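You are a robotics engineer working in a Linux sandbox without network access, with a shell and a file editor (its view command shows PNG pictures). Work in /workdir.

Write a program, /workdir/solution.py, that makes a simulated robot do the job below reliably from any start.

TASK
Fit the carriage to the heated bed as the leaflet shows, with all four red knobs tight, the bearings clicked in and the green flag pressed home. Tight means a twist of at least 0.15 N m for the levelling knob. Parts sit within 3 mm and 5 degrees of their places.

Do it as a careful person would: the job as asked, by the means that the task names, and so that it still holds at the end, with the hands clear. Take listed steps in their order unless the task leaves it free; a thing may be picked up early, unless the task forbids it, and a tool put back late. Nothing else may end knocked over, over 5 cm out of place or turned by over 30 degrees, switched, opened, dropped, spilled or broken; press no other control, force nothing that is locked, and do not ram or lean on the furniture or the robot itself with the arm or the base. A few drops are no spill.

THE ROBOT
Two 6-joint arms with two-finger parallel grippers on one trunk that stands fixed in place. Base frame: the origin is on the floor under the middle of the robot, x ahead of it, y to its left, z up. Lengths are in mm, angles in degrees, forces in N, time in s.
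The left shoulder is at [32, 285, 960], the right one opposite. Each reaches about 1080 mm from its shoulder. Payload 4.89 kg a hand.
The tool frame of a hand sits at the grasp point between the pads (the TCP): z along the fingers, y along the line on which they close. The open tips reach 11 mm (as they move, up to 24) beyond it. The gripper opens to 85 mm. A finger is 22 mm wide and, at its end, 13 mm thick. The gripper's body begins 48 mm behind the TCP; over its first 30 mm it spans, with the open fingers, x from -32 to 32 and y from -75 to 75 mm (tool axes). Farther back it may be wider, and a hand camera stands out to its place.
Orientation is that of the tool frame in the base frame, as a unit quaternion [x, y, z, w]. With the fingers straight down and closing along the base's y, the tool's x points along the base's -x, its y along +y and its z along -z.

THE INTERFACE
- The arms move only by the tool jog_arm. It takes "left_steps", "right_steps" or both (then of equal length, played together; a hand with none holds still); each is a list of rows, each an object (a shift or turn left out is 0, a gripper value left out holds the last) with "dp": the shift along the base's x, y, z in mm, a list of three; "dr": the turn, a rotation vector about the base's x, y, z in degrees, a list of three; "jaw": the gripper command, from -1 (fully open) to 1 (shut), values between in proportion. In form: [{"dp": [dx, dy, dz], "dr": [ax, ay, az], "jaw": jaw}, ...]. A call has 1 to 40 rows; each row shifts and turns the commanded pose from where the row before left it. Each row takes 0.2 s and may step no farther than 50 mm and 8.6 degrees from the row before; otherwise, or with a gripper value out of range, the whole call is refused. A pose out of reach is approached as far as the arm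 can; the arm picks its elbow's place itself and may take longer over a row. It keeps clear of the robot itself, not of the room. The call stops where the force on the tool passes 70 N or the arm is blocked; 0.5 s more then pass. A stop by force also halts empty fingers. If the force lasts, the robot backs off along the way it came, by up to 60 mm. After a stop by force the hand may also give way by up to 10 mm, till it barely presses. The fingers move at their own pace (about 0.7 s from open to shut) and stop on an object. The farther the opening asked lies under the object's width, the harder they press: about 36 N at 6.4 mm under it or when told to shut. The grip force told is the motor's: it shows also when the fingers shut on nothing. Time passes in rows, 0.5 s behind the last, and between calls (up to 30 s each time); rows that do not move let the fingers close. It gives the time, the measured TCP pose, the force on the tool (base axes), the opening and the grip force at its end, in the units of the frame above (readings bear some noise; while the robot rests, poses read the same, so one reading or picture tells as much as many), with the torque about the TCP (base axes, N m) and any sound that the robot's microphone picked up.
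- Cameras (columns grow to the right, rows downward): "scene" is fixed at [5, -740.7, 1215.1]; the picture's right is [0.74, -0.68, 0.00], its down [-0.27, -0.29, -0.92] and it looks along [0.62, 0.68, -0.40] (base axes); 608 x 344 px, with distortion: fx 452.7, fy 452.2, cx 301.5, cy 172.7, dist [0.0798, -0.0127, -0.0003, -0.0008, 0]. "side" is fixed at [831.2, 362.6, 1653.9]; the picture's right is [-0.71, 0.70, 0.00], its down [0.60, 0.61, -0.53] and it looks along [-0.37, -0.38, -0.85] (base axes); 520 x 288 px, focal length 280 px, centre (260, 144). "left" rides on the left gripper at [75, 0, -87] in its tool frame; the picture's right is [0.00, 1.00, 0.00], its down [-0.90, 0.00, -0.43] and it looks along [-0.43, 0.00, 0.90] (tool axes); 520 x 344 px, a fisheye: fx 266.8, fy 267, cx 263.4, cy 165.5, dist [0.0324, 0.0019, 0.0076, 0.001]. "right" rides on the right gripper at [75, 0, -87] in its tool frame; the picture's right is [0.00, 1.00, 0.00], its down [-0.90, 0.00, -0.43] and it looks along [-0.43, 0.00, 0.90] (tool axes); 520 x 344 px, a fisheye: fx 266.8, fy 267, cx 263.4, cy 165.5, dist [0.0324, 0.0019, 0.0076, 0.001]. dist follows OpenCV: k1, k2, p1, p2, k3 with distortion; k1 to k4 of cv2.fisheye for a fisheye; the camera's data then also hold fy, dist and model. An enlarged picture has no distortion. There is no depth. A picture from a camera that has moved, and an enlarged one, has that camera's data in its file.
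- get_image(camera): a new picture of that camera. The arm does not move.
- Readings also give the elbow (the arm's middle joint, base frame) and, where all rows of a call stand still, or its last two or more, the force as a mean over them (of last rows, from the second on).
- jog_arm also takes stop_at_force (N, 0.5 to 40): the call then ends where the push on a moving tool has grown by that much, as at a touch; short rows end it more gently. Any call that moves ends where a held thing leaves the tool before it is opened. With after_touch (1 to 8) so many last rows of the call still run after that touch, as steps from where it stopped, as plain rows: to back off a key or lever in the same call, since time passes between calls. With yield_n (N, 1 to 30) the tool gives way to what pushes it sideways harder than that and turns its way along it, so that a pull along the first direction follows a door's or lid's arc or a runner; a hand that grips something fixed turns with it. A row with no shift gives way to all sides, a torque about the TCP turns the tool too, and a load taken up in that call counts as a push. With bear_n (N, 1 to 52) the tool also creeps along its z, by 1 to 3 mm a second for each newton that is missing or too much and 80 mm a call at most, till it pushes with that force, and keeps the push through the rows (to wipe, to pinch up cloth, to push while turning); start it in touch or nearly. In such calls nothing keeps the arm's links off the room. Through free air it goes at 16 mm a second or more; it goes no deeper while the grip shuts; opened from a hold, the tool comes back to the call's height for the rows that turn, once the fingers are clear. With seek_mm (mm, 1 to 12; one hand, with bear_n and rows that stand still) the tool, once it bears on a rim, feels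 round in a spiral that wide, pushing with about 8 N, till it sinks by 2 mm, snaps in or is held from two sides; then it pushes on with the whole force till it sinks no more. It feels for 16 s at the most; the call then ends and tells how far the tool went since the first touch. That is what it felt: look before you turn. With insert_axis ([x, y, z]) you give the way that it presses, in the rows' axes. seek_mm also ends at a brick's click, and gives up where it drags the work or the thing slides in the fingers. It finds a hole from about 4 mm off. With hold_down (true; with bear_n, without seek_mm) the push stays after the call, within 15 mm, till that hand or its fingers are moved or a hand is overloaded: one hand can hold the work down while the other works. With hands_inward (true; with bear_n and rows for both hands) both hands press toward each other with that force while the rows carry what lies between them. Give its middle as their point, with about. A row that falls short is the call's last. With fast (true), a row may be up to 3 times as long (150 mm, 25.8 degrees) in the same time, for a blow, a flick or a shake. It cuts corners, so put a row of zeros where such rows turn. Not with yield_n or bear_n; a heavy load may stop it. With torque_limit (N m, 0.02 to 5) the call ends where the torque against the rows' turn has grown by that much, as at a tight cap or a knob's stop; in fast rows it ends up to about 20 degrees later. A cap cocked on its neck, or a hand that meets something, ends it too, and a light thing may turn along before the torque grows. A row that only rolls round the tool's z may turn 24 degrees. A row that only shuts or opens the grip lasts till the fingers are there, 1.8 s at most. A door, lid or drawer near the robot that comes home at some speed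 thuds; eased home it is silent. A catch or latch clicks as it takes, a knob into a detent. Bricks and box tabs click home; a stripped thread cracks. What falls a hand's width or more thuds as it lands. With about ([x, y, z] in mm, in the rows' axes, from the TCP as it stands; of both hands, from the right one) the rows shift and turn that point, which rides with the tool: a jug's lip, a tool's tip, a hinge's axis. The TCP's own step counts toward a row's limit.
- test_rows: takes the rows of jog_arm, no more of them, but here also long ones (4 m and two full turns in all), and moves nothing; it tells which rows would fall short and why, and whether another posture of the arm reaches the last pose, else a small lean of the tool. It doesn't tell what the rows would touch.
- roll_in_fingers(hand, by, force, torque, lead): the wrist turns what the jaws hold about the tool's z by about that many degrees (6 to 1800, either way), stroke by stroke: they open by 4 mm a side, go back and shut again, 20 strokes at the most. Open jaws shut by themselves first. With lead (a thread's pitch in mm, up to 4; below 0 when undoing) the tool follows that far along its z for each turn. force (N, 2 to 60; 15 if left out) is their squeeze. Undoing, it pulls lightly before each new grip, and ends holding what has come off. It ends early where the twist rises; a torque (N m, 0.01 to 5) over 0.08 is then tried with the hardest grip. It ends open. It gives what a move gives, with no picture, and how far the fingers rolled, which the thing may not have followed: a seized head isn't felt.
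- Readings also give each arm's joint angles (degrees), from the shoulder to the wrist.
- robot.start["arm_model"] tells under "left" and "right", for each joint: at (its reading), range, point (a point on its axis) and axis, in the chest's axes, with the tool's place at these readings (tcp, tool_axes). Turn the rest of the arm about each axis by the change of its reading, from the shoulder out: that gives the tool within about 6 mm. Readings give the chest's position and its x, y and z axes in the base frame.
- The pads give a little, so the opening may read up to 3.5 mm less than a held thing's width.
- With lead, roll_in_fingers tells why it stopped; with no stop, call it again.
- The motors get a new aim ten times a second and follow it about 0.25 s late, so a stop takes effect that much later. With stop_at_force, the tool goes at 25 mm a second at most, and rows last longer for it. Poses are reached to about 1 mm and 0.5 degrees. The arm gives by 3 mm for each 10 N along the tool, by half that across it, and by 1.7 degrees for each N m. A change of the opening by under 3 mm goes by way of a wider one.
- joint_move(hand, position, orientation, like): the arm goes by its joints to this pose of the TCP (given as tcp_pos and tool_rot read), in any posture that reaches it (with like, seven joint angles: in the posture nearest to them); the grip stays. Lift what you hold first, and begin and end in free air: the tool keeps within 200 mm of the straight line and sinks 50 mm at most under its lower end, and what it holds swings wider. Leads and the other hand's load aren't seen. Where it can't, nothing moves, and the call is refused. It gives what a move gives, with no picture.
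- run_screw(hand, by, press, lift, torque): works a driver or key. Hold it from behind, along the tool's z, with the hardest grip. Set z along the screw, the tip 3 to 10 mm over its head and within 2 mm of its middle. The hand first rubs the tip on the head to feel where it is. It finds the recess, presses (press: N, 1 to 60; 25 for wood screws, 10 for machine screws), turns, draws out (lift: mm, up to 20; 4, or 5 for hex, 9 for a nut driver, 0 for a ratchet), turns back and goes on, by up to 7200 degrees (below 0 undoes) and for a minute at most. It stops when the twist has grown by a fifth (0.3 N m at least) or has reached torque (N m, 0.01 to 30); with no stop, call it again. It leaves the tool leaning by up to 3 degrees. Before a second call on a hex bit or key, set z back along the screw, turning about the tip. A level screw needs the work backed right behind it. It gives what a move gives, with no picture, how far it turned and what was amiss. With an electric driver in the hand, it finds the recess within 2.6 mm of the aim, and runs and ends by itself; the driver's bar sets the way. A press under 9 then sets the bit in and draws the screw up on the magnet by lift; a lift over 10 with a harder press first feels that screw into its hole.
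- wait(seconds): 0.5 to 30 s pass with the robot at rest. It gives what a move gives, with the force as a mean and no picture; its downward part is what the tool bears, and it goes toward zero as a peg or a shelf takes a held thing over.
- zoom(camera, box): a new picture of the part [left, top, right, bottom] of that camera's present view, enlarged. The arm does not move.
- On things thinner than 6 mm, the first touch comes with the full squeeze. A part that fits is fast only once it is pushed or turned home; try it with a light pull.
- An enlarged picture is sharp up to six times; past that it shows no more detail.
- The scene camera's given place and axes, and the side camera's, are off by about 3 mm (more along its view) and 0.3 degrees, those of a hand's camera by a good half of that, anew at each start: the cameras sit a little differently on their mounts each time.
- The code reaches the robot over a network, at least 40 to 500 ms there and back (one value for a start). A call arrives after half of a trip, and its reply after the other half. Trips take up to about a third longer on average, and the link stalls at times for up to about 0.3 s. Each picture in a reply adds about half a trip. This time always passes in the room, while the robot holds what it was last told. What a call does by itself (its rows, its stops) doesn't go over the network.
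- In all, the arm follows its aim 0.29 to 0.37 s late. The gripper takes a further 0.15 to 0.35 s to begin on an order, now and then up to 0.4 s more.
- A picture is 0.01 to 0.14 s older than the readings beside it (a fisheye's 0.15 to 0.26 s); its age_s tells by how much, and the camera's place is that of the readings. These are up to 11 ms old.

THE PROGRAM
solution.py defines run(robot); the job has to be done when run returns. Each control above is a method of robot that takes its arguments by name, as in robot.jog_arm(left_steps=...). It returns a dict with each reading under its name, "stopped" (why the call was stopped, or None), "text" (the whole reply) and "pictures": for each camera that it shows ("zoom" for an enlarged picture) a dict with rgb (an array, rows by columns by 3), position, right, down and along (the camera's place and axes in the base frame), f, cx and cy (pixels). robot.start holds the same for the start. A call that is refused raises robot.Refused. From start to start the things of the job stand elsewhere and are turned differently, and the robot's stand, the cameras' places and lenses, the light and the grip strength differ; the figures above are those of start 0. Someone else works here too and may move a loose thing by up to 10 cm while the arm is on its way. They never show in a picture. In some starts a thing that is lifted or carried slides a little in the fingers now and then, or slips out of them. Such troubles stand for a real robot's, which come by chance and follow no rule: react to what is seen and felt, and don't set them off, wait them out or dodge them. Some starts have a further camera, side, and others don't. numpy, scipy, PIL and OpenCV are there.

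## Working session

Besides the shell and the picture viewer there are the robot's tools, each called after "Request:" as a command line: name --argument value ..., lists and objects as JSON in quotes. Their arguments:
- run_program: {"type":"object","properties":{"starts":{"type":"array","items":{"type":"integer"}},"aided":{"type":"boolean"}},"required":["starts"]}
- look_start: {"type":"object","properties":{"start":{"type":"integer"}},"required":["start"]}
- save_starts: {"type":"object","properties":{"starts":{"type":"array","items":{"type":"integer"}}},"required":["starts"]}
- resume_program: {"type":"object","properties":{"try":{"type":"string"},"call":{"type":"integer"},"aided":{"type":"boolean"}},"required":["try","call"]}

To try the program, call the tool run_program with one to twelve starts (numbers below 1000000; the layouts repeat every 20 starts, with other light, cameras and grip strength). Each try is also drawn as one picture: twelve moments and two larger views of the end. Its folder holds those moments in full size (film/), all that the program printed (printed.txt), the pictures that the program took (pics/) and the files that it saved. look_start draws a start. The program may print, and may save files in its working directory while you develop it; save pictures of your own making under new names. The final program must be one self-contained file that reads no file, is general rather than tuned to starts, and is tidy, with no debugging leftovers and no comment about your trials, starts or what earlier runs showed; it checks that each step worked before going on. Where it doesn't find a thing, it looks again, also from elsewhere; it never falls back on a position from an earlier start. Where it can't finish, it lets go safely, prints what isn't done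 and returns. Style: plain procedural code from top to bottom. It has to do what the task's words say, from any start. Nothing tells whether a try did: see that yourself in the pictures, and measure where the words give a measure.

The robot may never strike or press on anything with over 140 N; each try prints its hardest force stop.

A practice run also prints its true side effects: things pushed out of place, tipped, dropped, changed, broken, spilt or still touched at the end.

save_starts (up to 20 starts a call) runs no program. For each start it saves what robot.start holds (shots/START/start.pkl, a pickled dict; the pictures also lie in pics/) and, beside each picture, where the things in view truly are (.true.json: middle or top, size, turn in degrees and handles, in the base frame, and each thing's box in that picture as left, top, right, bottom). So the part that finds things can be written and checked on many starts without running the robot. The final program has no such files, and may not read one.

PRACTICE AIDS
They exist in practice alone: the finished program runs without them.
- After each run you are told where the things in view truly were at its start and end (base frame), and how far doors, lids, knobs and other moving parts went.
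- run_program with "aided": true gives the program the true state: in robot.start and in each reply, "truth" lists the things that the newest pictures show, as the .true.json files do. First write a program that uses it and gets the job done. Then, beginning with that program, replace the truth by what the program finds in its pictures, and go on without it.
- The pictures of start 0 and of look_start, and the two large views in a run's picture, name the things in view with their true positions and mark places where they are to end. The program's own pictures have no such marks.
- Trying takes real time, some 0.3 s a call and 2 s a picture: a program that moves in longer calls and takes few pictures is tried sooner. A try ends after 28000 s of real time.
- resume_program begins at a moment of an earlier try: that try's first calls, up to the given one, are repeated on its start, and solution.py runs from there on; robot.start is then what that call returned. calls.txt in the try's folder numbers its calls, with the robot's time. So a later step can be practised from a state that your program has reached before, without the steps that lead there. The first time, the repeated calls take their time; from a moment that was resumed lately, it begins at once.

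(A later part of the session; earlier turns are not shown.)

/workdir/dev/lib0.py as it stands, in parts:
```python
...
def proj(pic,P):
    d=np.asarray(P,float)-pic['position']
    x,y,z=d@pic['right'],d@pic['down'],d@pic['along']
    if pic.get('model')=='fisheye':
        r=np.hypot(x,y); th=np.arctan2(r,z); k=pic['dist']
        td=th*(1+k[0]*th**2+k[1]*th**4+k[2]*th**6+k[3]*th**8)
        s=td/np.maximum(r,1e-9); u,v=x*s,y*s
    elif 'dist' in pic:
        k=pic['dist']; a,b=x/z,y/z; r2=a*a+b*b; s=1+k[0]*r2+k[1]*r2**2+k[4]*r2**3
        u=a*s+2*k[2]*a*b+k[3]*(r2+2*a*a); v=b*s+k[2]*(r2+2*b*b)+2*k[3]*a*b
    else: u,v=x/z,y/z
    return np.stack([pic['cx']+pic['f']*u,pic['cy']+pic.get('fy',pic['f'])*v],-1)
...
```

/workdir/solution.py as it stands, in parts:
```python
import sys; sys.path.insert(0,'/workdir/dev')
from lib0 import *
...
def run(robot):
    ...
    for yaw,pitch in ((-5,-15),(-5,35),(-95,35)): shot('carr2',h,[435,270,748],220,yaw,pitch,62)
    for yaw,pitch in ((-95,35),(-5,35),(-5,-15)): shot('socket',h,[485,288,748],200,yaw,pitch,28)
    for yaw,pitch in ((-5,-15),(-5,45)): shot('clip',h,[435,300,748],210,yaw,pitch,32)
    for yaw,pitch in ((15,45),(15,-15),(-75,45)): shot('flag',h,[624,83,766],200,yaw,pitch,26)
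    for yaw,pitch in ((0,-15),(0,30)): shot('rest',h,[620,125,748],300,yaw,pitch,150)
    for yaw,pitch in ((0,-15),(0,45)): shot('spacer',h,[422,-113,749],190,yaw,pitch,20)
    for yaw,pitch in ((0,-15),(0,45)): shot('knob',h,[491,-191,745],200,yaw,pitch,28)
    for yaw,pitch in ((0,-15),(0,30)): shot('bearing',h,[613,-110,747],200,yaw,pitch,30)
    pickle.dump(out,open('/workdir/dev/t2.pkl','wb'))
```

Request:
run_program --starts '[0]'

```text
start 0: the program ran to its end; ended at 150 s after 113 calls; force stops 0; side effects: none; picture: runs/007_start0/film.png
truly, at the start (base frame, mm): strain relief middle [566.0, 245.0, 748.0], turned -90.0 degrees; short spacer middle [669.0, -126.0, 747.0], turned -117.0 degrees; long spacer middle [332.0, -199.0, 749.0], turned 62.0 degrees; long spacer middle [422.0, -113.0, 749.0], turned 120.0 degrees; long spacer middle [477.0, -297.0, 749.0], turned 11.0 degrees; bed carriage middle [435.0, 270.0, 751.0], turned 175.0 degrees; linear bearing middle [688.0, 282.0, 747.0], turned -78.0 degrees; linear bearing middle [613.0, -110.0, 747.0], turned 106.0 degrees; linear bearing middle [671.0, -15.0, 747.0], turned -84.0 degrees; levelling knob middle [383.0, -188.0, 745.0], turned 18.0 degrees; levelling knob middle [402.0, -267.0, 745.0], turned 31.0 degrees; levelling knob middle [491.0, -191.0, 745.0], turned 167.0 degrees; levelling knob middle [598.0, -298.0, 745.0], turned -42.0 degrees; end stop flag middle [624.0, 83.0, 766.0], turned -165.0 degrees; bearing rest middle [620.0, 125.0, 749.0], turned -90.0 degrees; heated bed middle [445.0, 20.0, 761.0], turned -90.0 degrees
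truly, at the end (base frame, mm): strain relief middle [566.0, 245.0, 748.0], turned -90.0 degrees; short spacer middle [669.0, -126.0, 747.0], turned -117.0 degrees; long spacer middle [332.0, -199.0, 749.0], turned 62.0 degrees; long spacer middle [422.0, -113.0, 749.0], turned 120.0 degrees; long spacer middle [477.0, -297.0, 749.0], turned 11.0 degrees; bed carriage middle [435.0, 270.0, 751.0], turned 175.0 degrees; linear bearing middle [688.0, 282.0, 747.0], turned -78.0 degrees; linear bearing middle [613.0, -110.0, 747.0], turned 106.0 degrees; linear bearing middle [671.0, -15.0, 747.0], turned -84.0 degrees; levelling knob middle [383.0, -188.0, 745.0], turned 18.0 degrees; levelling knob middle [402.0, -267.0, 745.0], turned 31.0 degrees; levelling knob middle [491.0, -191.0, 745.0], turned 167.0 degrees; levelling knob middle [598.0, -298.0, 745.0], turned -42.0 degrees; end stop flag middle [624.0, 83.0, 766.0], turned -165.0 degrees; heated bed middle [445.0, 20.0, 761.0], turned -90.0 degrees; bearing rest middle [620.0, 125.0, 749.0], turned -90.0 degrees
```

```bash
cd /workdir; cat > dev/meas.py <<'E'
import pickle,sys; sys.path.insert(0,'/workdir/dev')
from lib0 import *
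from scipy.optimize import least_squares
np.set_printoptions(suppress=True,precision=2,linewidth=200)
D=pickle.load(open('/workdir/dev/t2.pkl','rb'))
def fix(z,c):
    A=np.array([z['right'],z['down'],z['along']]).T
    B=A@Rot.from_rotvec(np.radians(c[3:6])).as_matrix()
    q=dict(z); q['position']=z['position']+A@c[:3]; q['right'],q['down'],q['along']=B.T
    return q
def rect(z,o,yaw,half,n=500,grid=5):
    s=2*half/n; g=(np.arange(n)-(n-1)/2)*s
    X,Y=np.meshgrid(g,-g); R=Rot.from_euler('z',yaw,degrees=True)
    P=R.apply(np.stack([X,Y,0*X],-1).reshape(-1,3))+o
    uv=proj(z,P).reshape(n,n,2).astype(np.float32)
    im=cv2.remap(z['rgb'],uv[...,0],uv[...,1],cv2.INTER_CUBIC)[...,::-1].copy()
    ov=im.copy()
    for k in np.arange(-(half//grid)*grid,half,grid):
        c=int(round(k/s+(n-1)/2)); col=(255,255,0) if k%(2*grid)==0 else (255,150,0)
        cv2.line(ov,(c,0),(c,n),col,1); cv2.line(ov,(0,n-1-c),(n,n-1-c),col,1)
        if k%(2*grid)==0:
            cv2.putText(im,str(int(k)),(c+1,10),0,0.35,(255,255,255),1); cv2.putText(im,str(int(k)),(1,n-2-c),0,0.35,(255,255,255),1)
    return cv2.addWeighted(im,0.8,ov,0.2,0)
def quad(z):
    im=z['rgb'].astype(np.float32); o=(im[...,0]-im[...,2])
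    m=(o>75).astype(np.uint8)
    n,l,st,c=cv2.connectedComponentsWithStats(m); k=1+np.argmax(st[1:,4])
    P=np.argwhere(l==k)[:,::-1].astype(np.float32)
    hull=cv2.convexHull(P); ap=cv2.approxPolyDP(hull,8,True)[:,0]
    return ap
if __name__=='__main__':
    obs=[]
    for h,s,z in D['corner']:
        q=quad(z); print(len(q))
        if len(q)==4: obs.append((z,q))
    def res(x):
        c=x[:6]; o=x[6:9]; a,b=x[9:11]; r=[]
        C=o+np.array([[a,b,0],[a,-b,0],[-a,-b,0],[-a,b,0]])
        for z,q in obs:
            uv=proj(fix(z,c),C)
            for p in q: r+=list(uv[np.argmin(np.linalg.norm(uv-p,axis=1))]-p)
        return np.r_[r,c[:3]/2,c[3:]/.2]
    f=least_squares(res,[0,0,0,0,0,0,527.7,87.5,744,17,25]); print(f.x,f.fun.std())
    np.save('/workdir/dev/c0.npy',f.x[:6])
E
python3 dev/meas.py; python3 - <<'E'
import sys; sys.path.insert(0,'/workdir/dev')
from meas import *
c=np.load('/workdir/dev/c0.npy')
Z=lambda t,i: fix(D[t][i][2],c)
ims=[rect(Z('corner',2),[520,90,744],-90,30),rect(Z('relief',1),[566,245,744],-90,25),rect(Z('bed',0),[445,20,744],-90,125,grid=10),
rect(Z('carriage',1),[435,270,743],175,100,grid=10),rect(Z('carr2',0),[435,270,745],175,60),rect(Z('socket',2),[435,270,753]+Rot.from_euler('z',175,degrees=True).apply([-50,-20,0]),175,20)]
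cv2.imwrite('/tmp/m.png',np.vstack([np.hstack(ims[:3]),np.hstack(ims[3:])]))
E
```

```text
4
4
4
4
4
4
4
[ -0.01   0.18  -1.32   0.03   0.03   0.09 526.81  88.02 746.55  17.64  23.91] 0.6627275102681539
```

View /tmp/m.png

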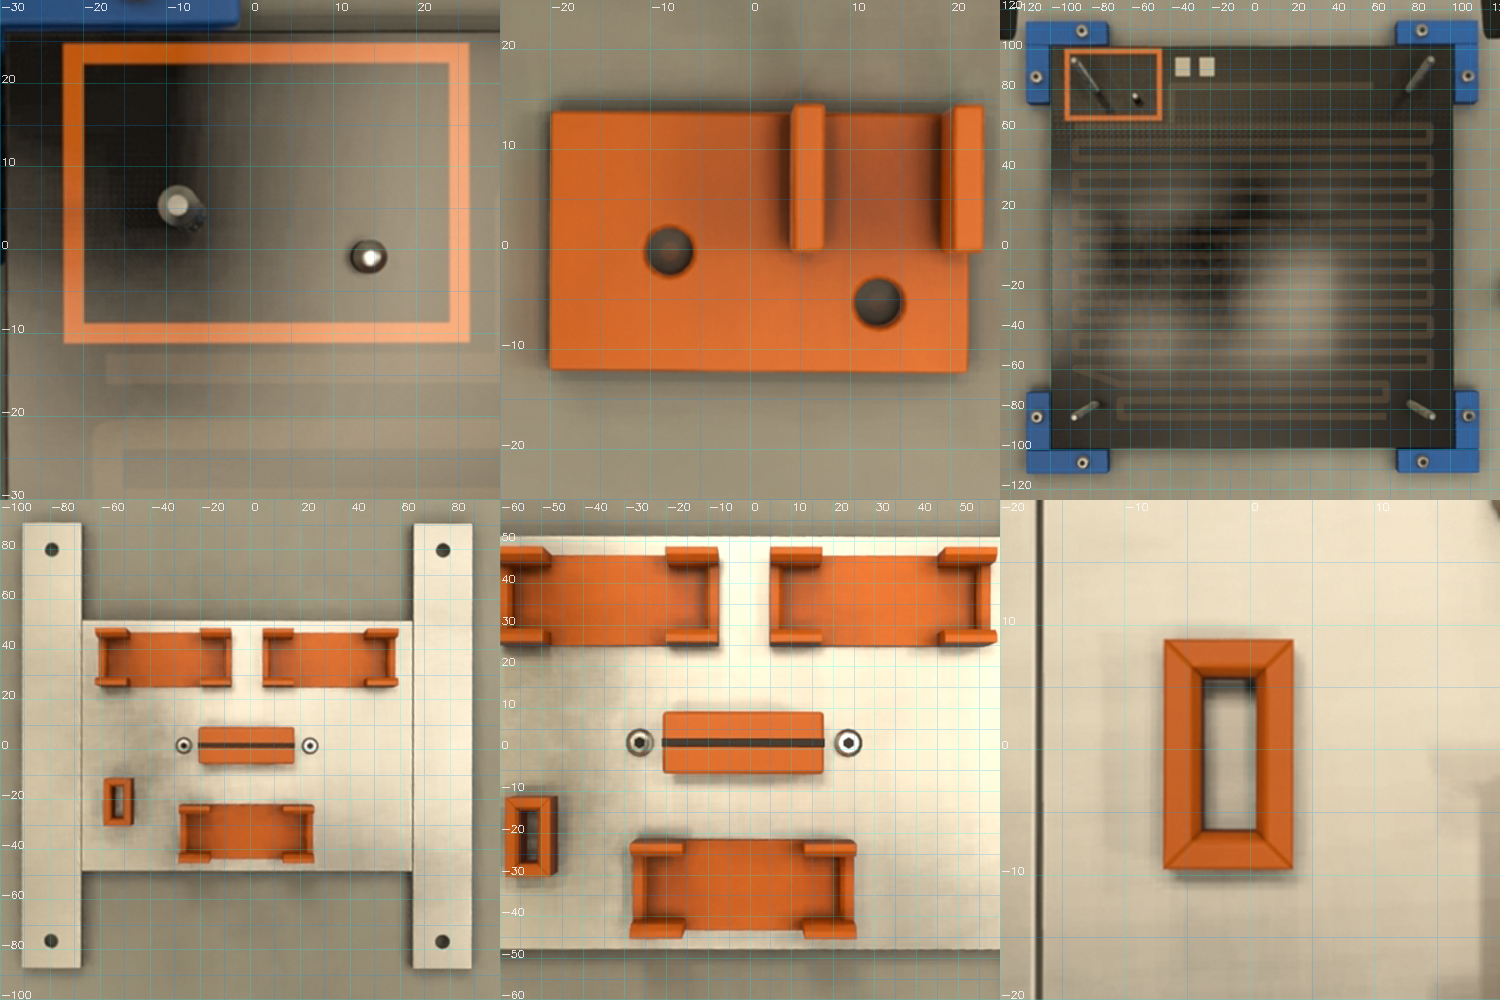

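```bash
cd /workdir; cat > dev/mdl.py <<'E'
import numpy as np, cv2
from scipy.spatial.transform import Rotation as Rot
from lib0 import proj
def seg(a,b,n):
    a,b=np.array(a,float),np.array(b,float); t=(np.arange(n)+.5)/n
    return np.c_[a+t[:,None]*(b-a), np.tile((b-a)/np.linalg.norm(b-a),(n,1))]
def loop(x0,x1,y0,y1,z,n=8):
    c=[(x0,y0,z),(x1,y0,z),(x1,y1,z),(x0,y1,z)]
    return np.vstack([seg(c[i],c[i-1],n) for i in range(4)])
def ring(x,y,z,r,n=24):
    a=np.arange(n)*2*np.pi/n
    return np.c_[x+r*np.cos(a),y+r*np.sin(a),z+0*a,-np.sin(a),np.cos(a),0*a]
def box(x0,x1,y0,y1,z0,z1,n=8):
    e=[loop(x0,x1,y0,y1,z0,n),loop(x0,x1,y0,y1,z1,n)]+[seg((x,y,z0),(x,y,z1),max(2,n//2)) for x in (x0,x1) for y in (y0,y1)]
    return np.vstack(e),(np.vstack([np.eye(3),-np.eye(3)]),np.array([x1,y1,z1,-x0,-y0,-z0],float))
def visible(P,c,solids):
    ok=np.ones(len(P),bool); d=c-P
    for N,o in solids:
        a=d@N.T; b=o-.08-P@N.T; t=b/np.where(abs(a)<1e-9,1e-9,a)
        ok&=np.where(a<0,t,0).max(1).clip(0)>=np.where(a>=0,t,1).min(1).clip(None,1)
    return ok
def draw(pic,E,solids,R,t,im=None,col=(255,255,0)):
    im=pic['rgb'][...,::-1].copy() if im is None else im
    v=visible(E[:,:3],R.inv().apply(pic['position']-t),solids)
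    for u in proj(pic,R.apply(E[v,:3])+t): cv2.circle(im,(int(round(u[0])),int(round(u[1]))),1,col,-1)
    return im
def tri(obs):
    A=np.zeros((3,3)); b=np.zeros(3)
    for z,(u,v) in obs:
        d=(u-z['cx'])/z['f']*z['right']+(v-z['cy'])/z['f']*z['down']+z['along']; d/=np.linalg.norm(d)
        M=np.eye(3)-np.outer(d,d); A+=M; b+=M@z['position']
    return np.linalg.solve(A,b)
E
cat > /tmp/a.py <<'E'
import sys; sys.path.insert(0,'/workdir/dev')
from meas import *
from mdl import *
c=np.load('/workdir/dev/c0.npy')
Z=lambda t,i: fix(D[t][i][2],c)
Y=lambda a:Rot.from_euler('z',a,degrees=True)
def mk(bs,ex=[]): return np.vstack([b[0] for b in bs]+ex),[b[1] for b in bs]
flag=mk([box(-2,2,-6,6,0,9),box(-5,5,-9,9,9,23),box(-1,1,-8,8,23,36)])
ims=[draw(Z('flag',i),*flag,Y(-165),np.array([624,83,748.])) for i in range(3)]
bs=[box(-66,66,-50,50,0,3),box(-18,18,-7,7,3,22),box(-56,-46,-30,-12,3,13)]
for cx,cy in ((33,34),(-33,34),(0,-34)):
    bs.append(box(cx-26,cx+26,cy-10.5,cy+10.5,3,5))
    for s in (-1,1):
        for u in (-1,1): bs.append(box(*sorted([cx+s*15,cx+s*26]),*sorted([cy+u*7.5,cy+u*10.5]),5,15,4))
car=mk(bs)
t=np.array([435,270,740.])+Y(175).apply([-1.5,1.5,0])
ims+=[draw(Z(a,i),*car,Y(175),t) for a,i in (('clip',0),('clip',1),('carr2',2),('socket',0))]
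bed=mk([box(-100,100,-100,100,0,6.5),box(-112,-72,100,112,0,6.5),box(-112,-100,72,100,0,6.5)],[ring(-78,78,z,2) for z in (6.5,41)]+[ring(-57,73,z,2) for z in (6.5,13)])
ims+=[draw(Z('corner',i),*bed,Y(-90),np.array([445,20,740.])) for i in (3,4)]
cv2.imwrite('/tmp/m.png',np.vstack([np.hstack(ims[:3]),np.hstack(ims[3:6]),np.hstack(ims[6:])]))
E
python3 /tmp/a.py
```

```text
(no output)
```

View /tmp/m.png

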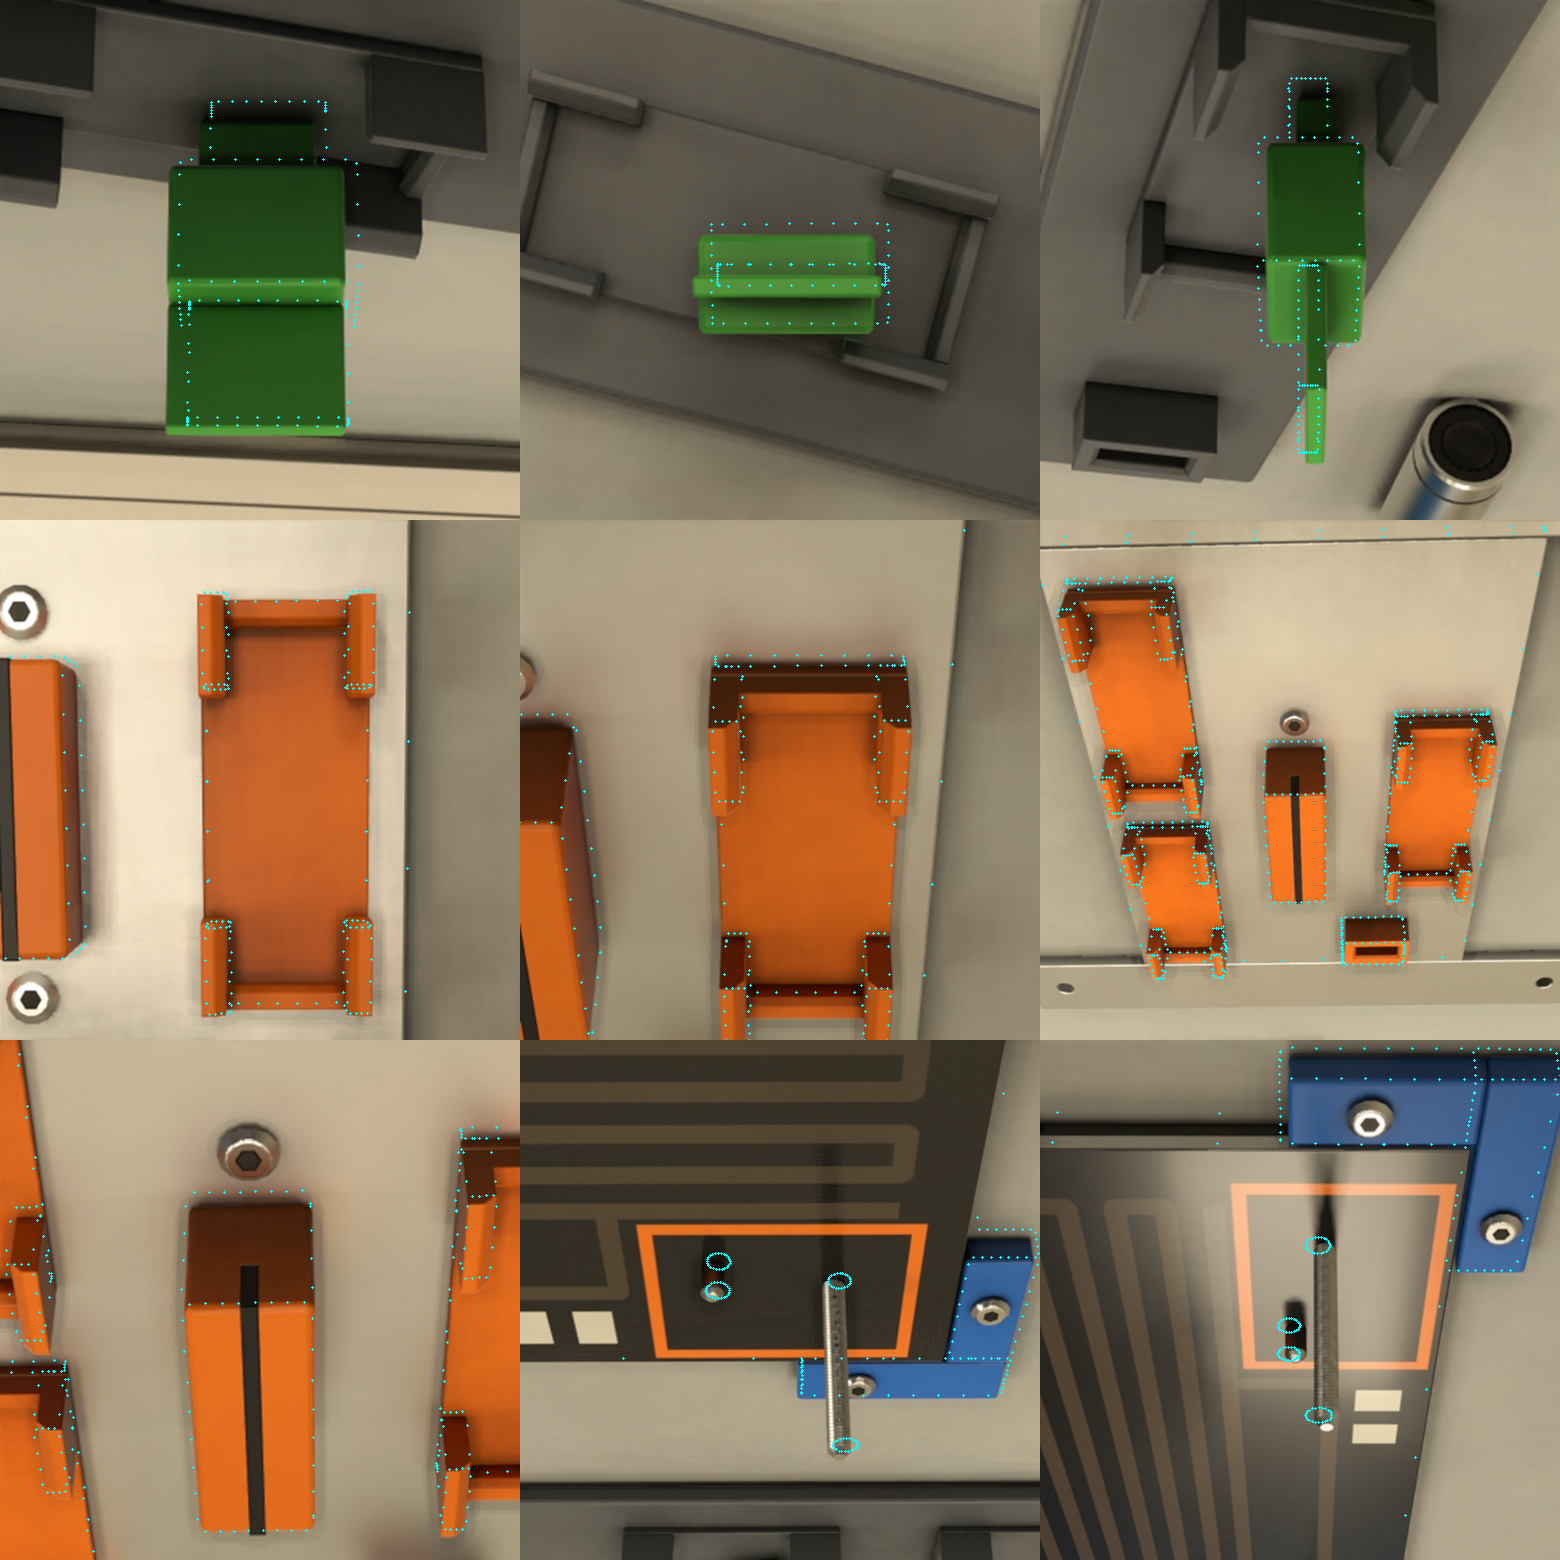

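```bash
cd /workdir; cat >> dev/mdl.py <<'E'
def match(pic,P,T,reach):
    "for each edge point the offset (px) of the best image edge along its normal"
    if 'sm' not in pic: pic['sm']=cv2.GaussianBlur(pic['rgb'].astype(np.float32),(0,0),1.0)
    uv=proj(pic,P); t=proj(pic,P+.2*T)-uv; L=np.linalg.norm(t,axis=1,keepdims=True); t/=L+1e-9
    n=np.c_[-t[:,1],t[:,0]]; s=np.arange(-reach-1,reach+1.01,.5)
    prof=0
    for k in (-2,0,2):
        q=(uv[:,None]+s[None,:,None]*n[:,None]+k*t[:,None]).astype(np.float32)
        prof=prof+cv2.remap(pic['sm'],q[...,0],q[...,1],cv2.INTER_LINEAR,borderMode=cv2.BORDER_REPLICATE)/3
    g=np.linalg.norm(prof[:,2:]-prof[:,:-2],axis=2); s=s[1:-1]
    pk=(g[:,1:-1]>=g[:,2:])&(g[:,1:-1]>g[:,:-2])
    sc=g[:,1:-1]*pk*np.exp(-.5*(s[1:-1]/(reach*.7))**2)
    i=sc.argmax(1)+1; r=np.arange(len(P)); a,b,c=g[r,i-1],g[r,i],g[r,i+1]
    off=s[i]+.25*(a-c)/np.minimum(a-2*b+c,-1e-6)
    H,W=pic['rgb'].shape[:2]
    ok=(sc.max(1)>4)&(uv>3).all(1)&(uv<[W-4,H-4]).all(1)
    return uv+off[:,None]*n,n,ok
E
cat > /tmp/a.py <<'E'
import sys; sys.path.insert(0,'/workdir/dev')
from meas import *
from mdl import *
Y=lambda a:Rot.from_euler('z',a,degrees=True)
def mk(bs,ex=[]): return np.vstack([b[0] for b in bs]+ex),[b[1] for b in bs]
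def flag(p): return mk([box(-p['tx'],p['tx'],-p['ty'],p['ty'],0,p['z1']),box(-p['bx'],p['bx'],-p['by'],p['by'],p['z1'],p['z2']),box(-p['lx'],p['lx'],-p['ly'],p['ly'],p['z2'],p['z3'])])
flag0=dict(x=624.5,y=82,z=748.5,yaw=-165,tx=2,ty=6,bx=5,by=9,lx=1,ly=9,z1=9,z2=23,z3=36)
def car(p):
    h=p['h']
    bs=[box(-p['px'],p['px'],-p['py'],p['py'],0,h,20),box(p['px'],p['ox'],-p['oy'],p['oy'],0,h,20),box(-p['ox'],-p['px'],-p['oy'],p['oy'],0,h,20),box(-p['bx'],p['bx'],-p['by'],p['by'],h,p['bz']),box(p['sx']-p['sa'],p['sx']+p['sa'],p['sy']-p['sb'],p['sy']+p['sb'],h,p['sz'])]
    for cx,cy in ((p['cx'],p['cy']),(-p['cx'],p['cy']),(0,-p['cy2'])):
        bs.append(box(cx-p['cl'],cx+p['cl'],cy-p['cw'],cy+p['cw'],h,p['cz0']))
        for s in (-1,1):
            for u in (-1,1): bs.append(box(*sorted([cx+s*p['ci'],cx+s*p['cl']]),*sorted([cy+u*p['cwi'],cy+u*p['cw']]),p['cz0'],p['cz'],4))
    return mk(bs,[ring(a*p['hx'],b*p['hy'],h+.01,p['hr']) for a in (-1,1) for b in (-1,1)])
car0=dict(x=436.3,y=268.4,z=741,yaw=175,h=3,px=66,py=50,ox=90,oy=89,bx=18,by=7,bz=21,sx=-51,sy=-21,sa=5,sb=9,sz=12,cx=33,cy=34,cy2=34,cl=26,cw=10.5,cz0=4,ci=14,cwi=7.5,cz=15,hx=78,hy=78,hr=2.7)
def bed(p):
    bs=[box(-p['b'],p['b'],-p['b'],p['b'],0,p['h'],30)]; ex=[]
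    for a in (-1,1):
        for b in (-1,1):
            bs+=[box(*sorted([a*p['k0'],a*p['k2']]),*sorted([b*p['k1'],b*p['k2']]),0,p['kh']),box(*sorted([a*p['k1'],a*p['k2']]),*sorted([b*p['k0'],b*p['k1']]),0,p['kh'])]
    w=p['w']
    ex+=[loop(p['o0'],p['o1'],p['o2'],p['o3'],p['h']+.01,20),loop(p['o0']+w,p['o1']-w,p['o2']+w,p['o3']-w,p['h']+.01,20)]
    return mk(bs,ex)
bed0=dict(x=445,y=20,z=741,yaw=-90,b=100,h=5.5,k0=72,k1=100.3,k2=112,kh=5.5,o0=-92,o1=-44,o2=64.2,o3=99.4,w=2.3)
def rel(p): return mk([box(-p['a'],p['a'],-p['b'],p['b'],0,p['h']),box(p['f0'],p['f1'],p['fy'],p['b'],p['h'],p['fz']),box(p['f2'],p['a'],p['fy'],p['b'],p['h'],p['fz'])],[ring(p['hx'],p['hy'],p['h']+.01,p['r']),ring(p['gx'],p['gy'],p['h']+.01,p['r2'])])
rel0=dict(x=566.7,y=244,z=741,yaw=-90,a=21,b=13,h=4,f0=3,f1=6,f2=18,fy=0,fz=16,hx=-9,hy=-1,gx=12,gy=-6,r=2.5,r2=2.5)
def spc(p): return ring(0,0,p['h'],p['R'],40).tolist()+ring(0,0,p['h'],p['r']).tolist(),[]
M={'flag':(flag,flag0,['flag']),'car':(car,car0,['carriage','carr2','socket','clip']),'bed':(bed,bed0,['bed','corner']),'rel':(rel,rel0,['relief'])}
c=np.load('/workdir/dev/c0.npy')
keys=[(m,k) for m in M for k in M[m][1]]
x0=np.r_[c,[M[m][1][k] for m,k in keys]]; x=x0.copy()
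def world(x):
    W={}
    for m in M:
        p={k:v for (mm,k),v in zip(keys,x[6:]) if mm==m}
        E,so=M[m][0](p); R=Y(p['yaw']); t=np.array([p['x'],p['y'],p['z']])
        W[m]=(E,so,R,t,R.apply(E[:,:3])+t,R.apply(E[:,3:]))
    return W
for reach in (8,5,3,2.5):
    W=world(x); obs=[]
    for m in M:
        E,so,R,t,P,T=W[m]
        for tag in M[m][2]:
            for h,s,z in D[tag]:
                q=fix(z,x[:6]); v=np.flatnonzero(visible(E[:,:3],R.inv().apply(q['position']-t),so))
                uv,n,ok=match(q,P[v],T[v],reach)
                obs.append((m,z,v[ok],uv[ok],n[ok]))
    def res(x):
        W=world(x)
        return np.concatenate([((proj(fix(z,x[:6]),W[m][4][v])-uv)*n).sum(1) for m,z,v,uv,n in obs]+[(x-x0)*.3])
    f=least_squares(res,x,loss='cauchy',f_scale=reach/4,max_nfev=8); x=f.x; print(reach,np.median(abs(f.fun)),x[:6])
for m in M: print(m,{k:round(float(v),2) for (mm,k),v in zip(keys,x[6:]) if mm==m})
np.save('/workdir/dev/c1.npy',x[:6])
E
time python3 /tmp/a.py
```

```text
8 0.6063225604044271 [-0.27 -0.08 -1.37 -0.05  0.1   0.17]
5 0.5108621118601085 [-0.27 -0.31 -1.37 -0.09  0.1   0.18]
3 0.4213432137625803 [-0.28 -0.34 -1.5  -0.1   0.1   0.17]
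2.5 0.38420206877429686 [-0.28 -0.28 -1.57 -0.09  0.1   0.17]
flag {'x': 625.09, 'y': 81.99, 'z': 748.2, 'yaw': -164.97, 'tx': 1.98, 'ty': 5.99, 'bx': 4.94, 'by': 8.89, 'lx': 0.9, 'ly': 8.96, 'z1': 8.86, 'z2': 22.48, 'z3': 35.99}
car {'x': 436.28, 'y': 268.34, 'z': 740.76, 'yaw': 174.82, 'h': 3.57, 'px': 65.75, 'py': 49.75, 'ox': 89.67, 'oy': 88.54, 'bx': 17.93, 'by': 6.81, 'bz': 21.31, 'sx': -50.11, 'sy': -22.03, 'sa': 5.2, 'sb': 9.21, 'sz': 12.53, 'cx': 31.97, 'cy': 33.81, 'cy2': 33.96, 'cl': 26.05, 'cw': 10.91, 'cz0': 4.18, 'ci': 13.99, 'cwi': 7.84, 'cz': 15.22, 'hx': 77.86, 'hy': 77.89, 'hr': 2.57}
bed {'x': 446.23, 'y': 19.06, 'z': 740.45, 'yaw': -89.94, 'b': 99.76, 'h': 6.07, 'k0': 72.12, 'k1': 100.81, 'k2': 112.39, 'kh': 5.9, 'o0': -93.0, 'o1': -44.77, 'o2': 62.85, 'o3': 98.48, 'w': 2.43}
rel {'x': 566.83, 'y': 244.27, 'z': 740.54, 'yaw': -90.43, 'a': 20.89, 'b': 12.91, 'h': 3.92, 'f0': 3.04, 'f1': 5.98, 'f2': 18.15, 'fy': -0.92, 'fz': 15.78, 'hx': -8.97, 'hy': -1.06, 'gx': 12.01, 'gy': -6.07, 'r': 2.45, 'r2': 2.45}
real	1m7.928s
user	1m10.028s
sys	0m0.580s
```

```bash
cd /workdir; cat > /tmp/a.py <<'E'
import sys; sys.path.insert(0,'/workdir/dev')
from meas import *
c=np.load('/workdir/dev/c1.npy')
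Z=lambda t,i: fix(D[t][i][2],c)
o=np.array([1.1,-.9,.4]); n=380
raw=lambda t,i: cv2.resize(D[t][i][2]['rgb'][...,::-1],(n,n),interpolation=cv2.INTER_AREA)
ims=[rect(Z('spacer',0),o+[422,-113,758],-90,12,n,2),raw('spacer',1),rect(Z('knob',0),o+[491,-191,751],-90,24,n,2),raw('knob',1),
rect(Z('bearing',0),o+[613,-110,747.5],106,26,n,2),raw('bearing',1),raw('rest',1),raw('corner',3)]
r=rect(Z('rest',0),o+[620,125,746],-90,152,4*n,5)[600:920]
cv2.imwrite('/tmp/m.png',np.vstack([np.hstack(ims[:4]),np.hstack(ims[4:]),r]))
E
python3 /tmp/a.py
```

```text
(no output)
```

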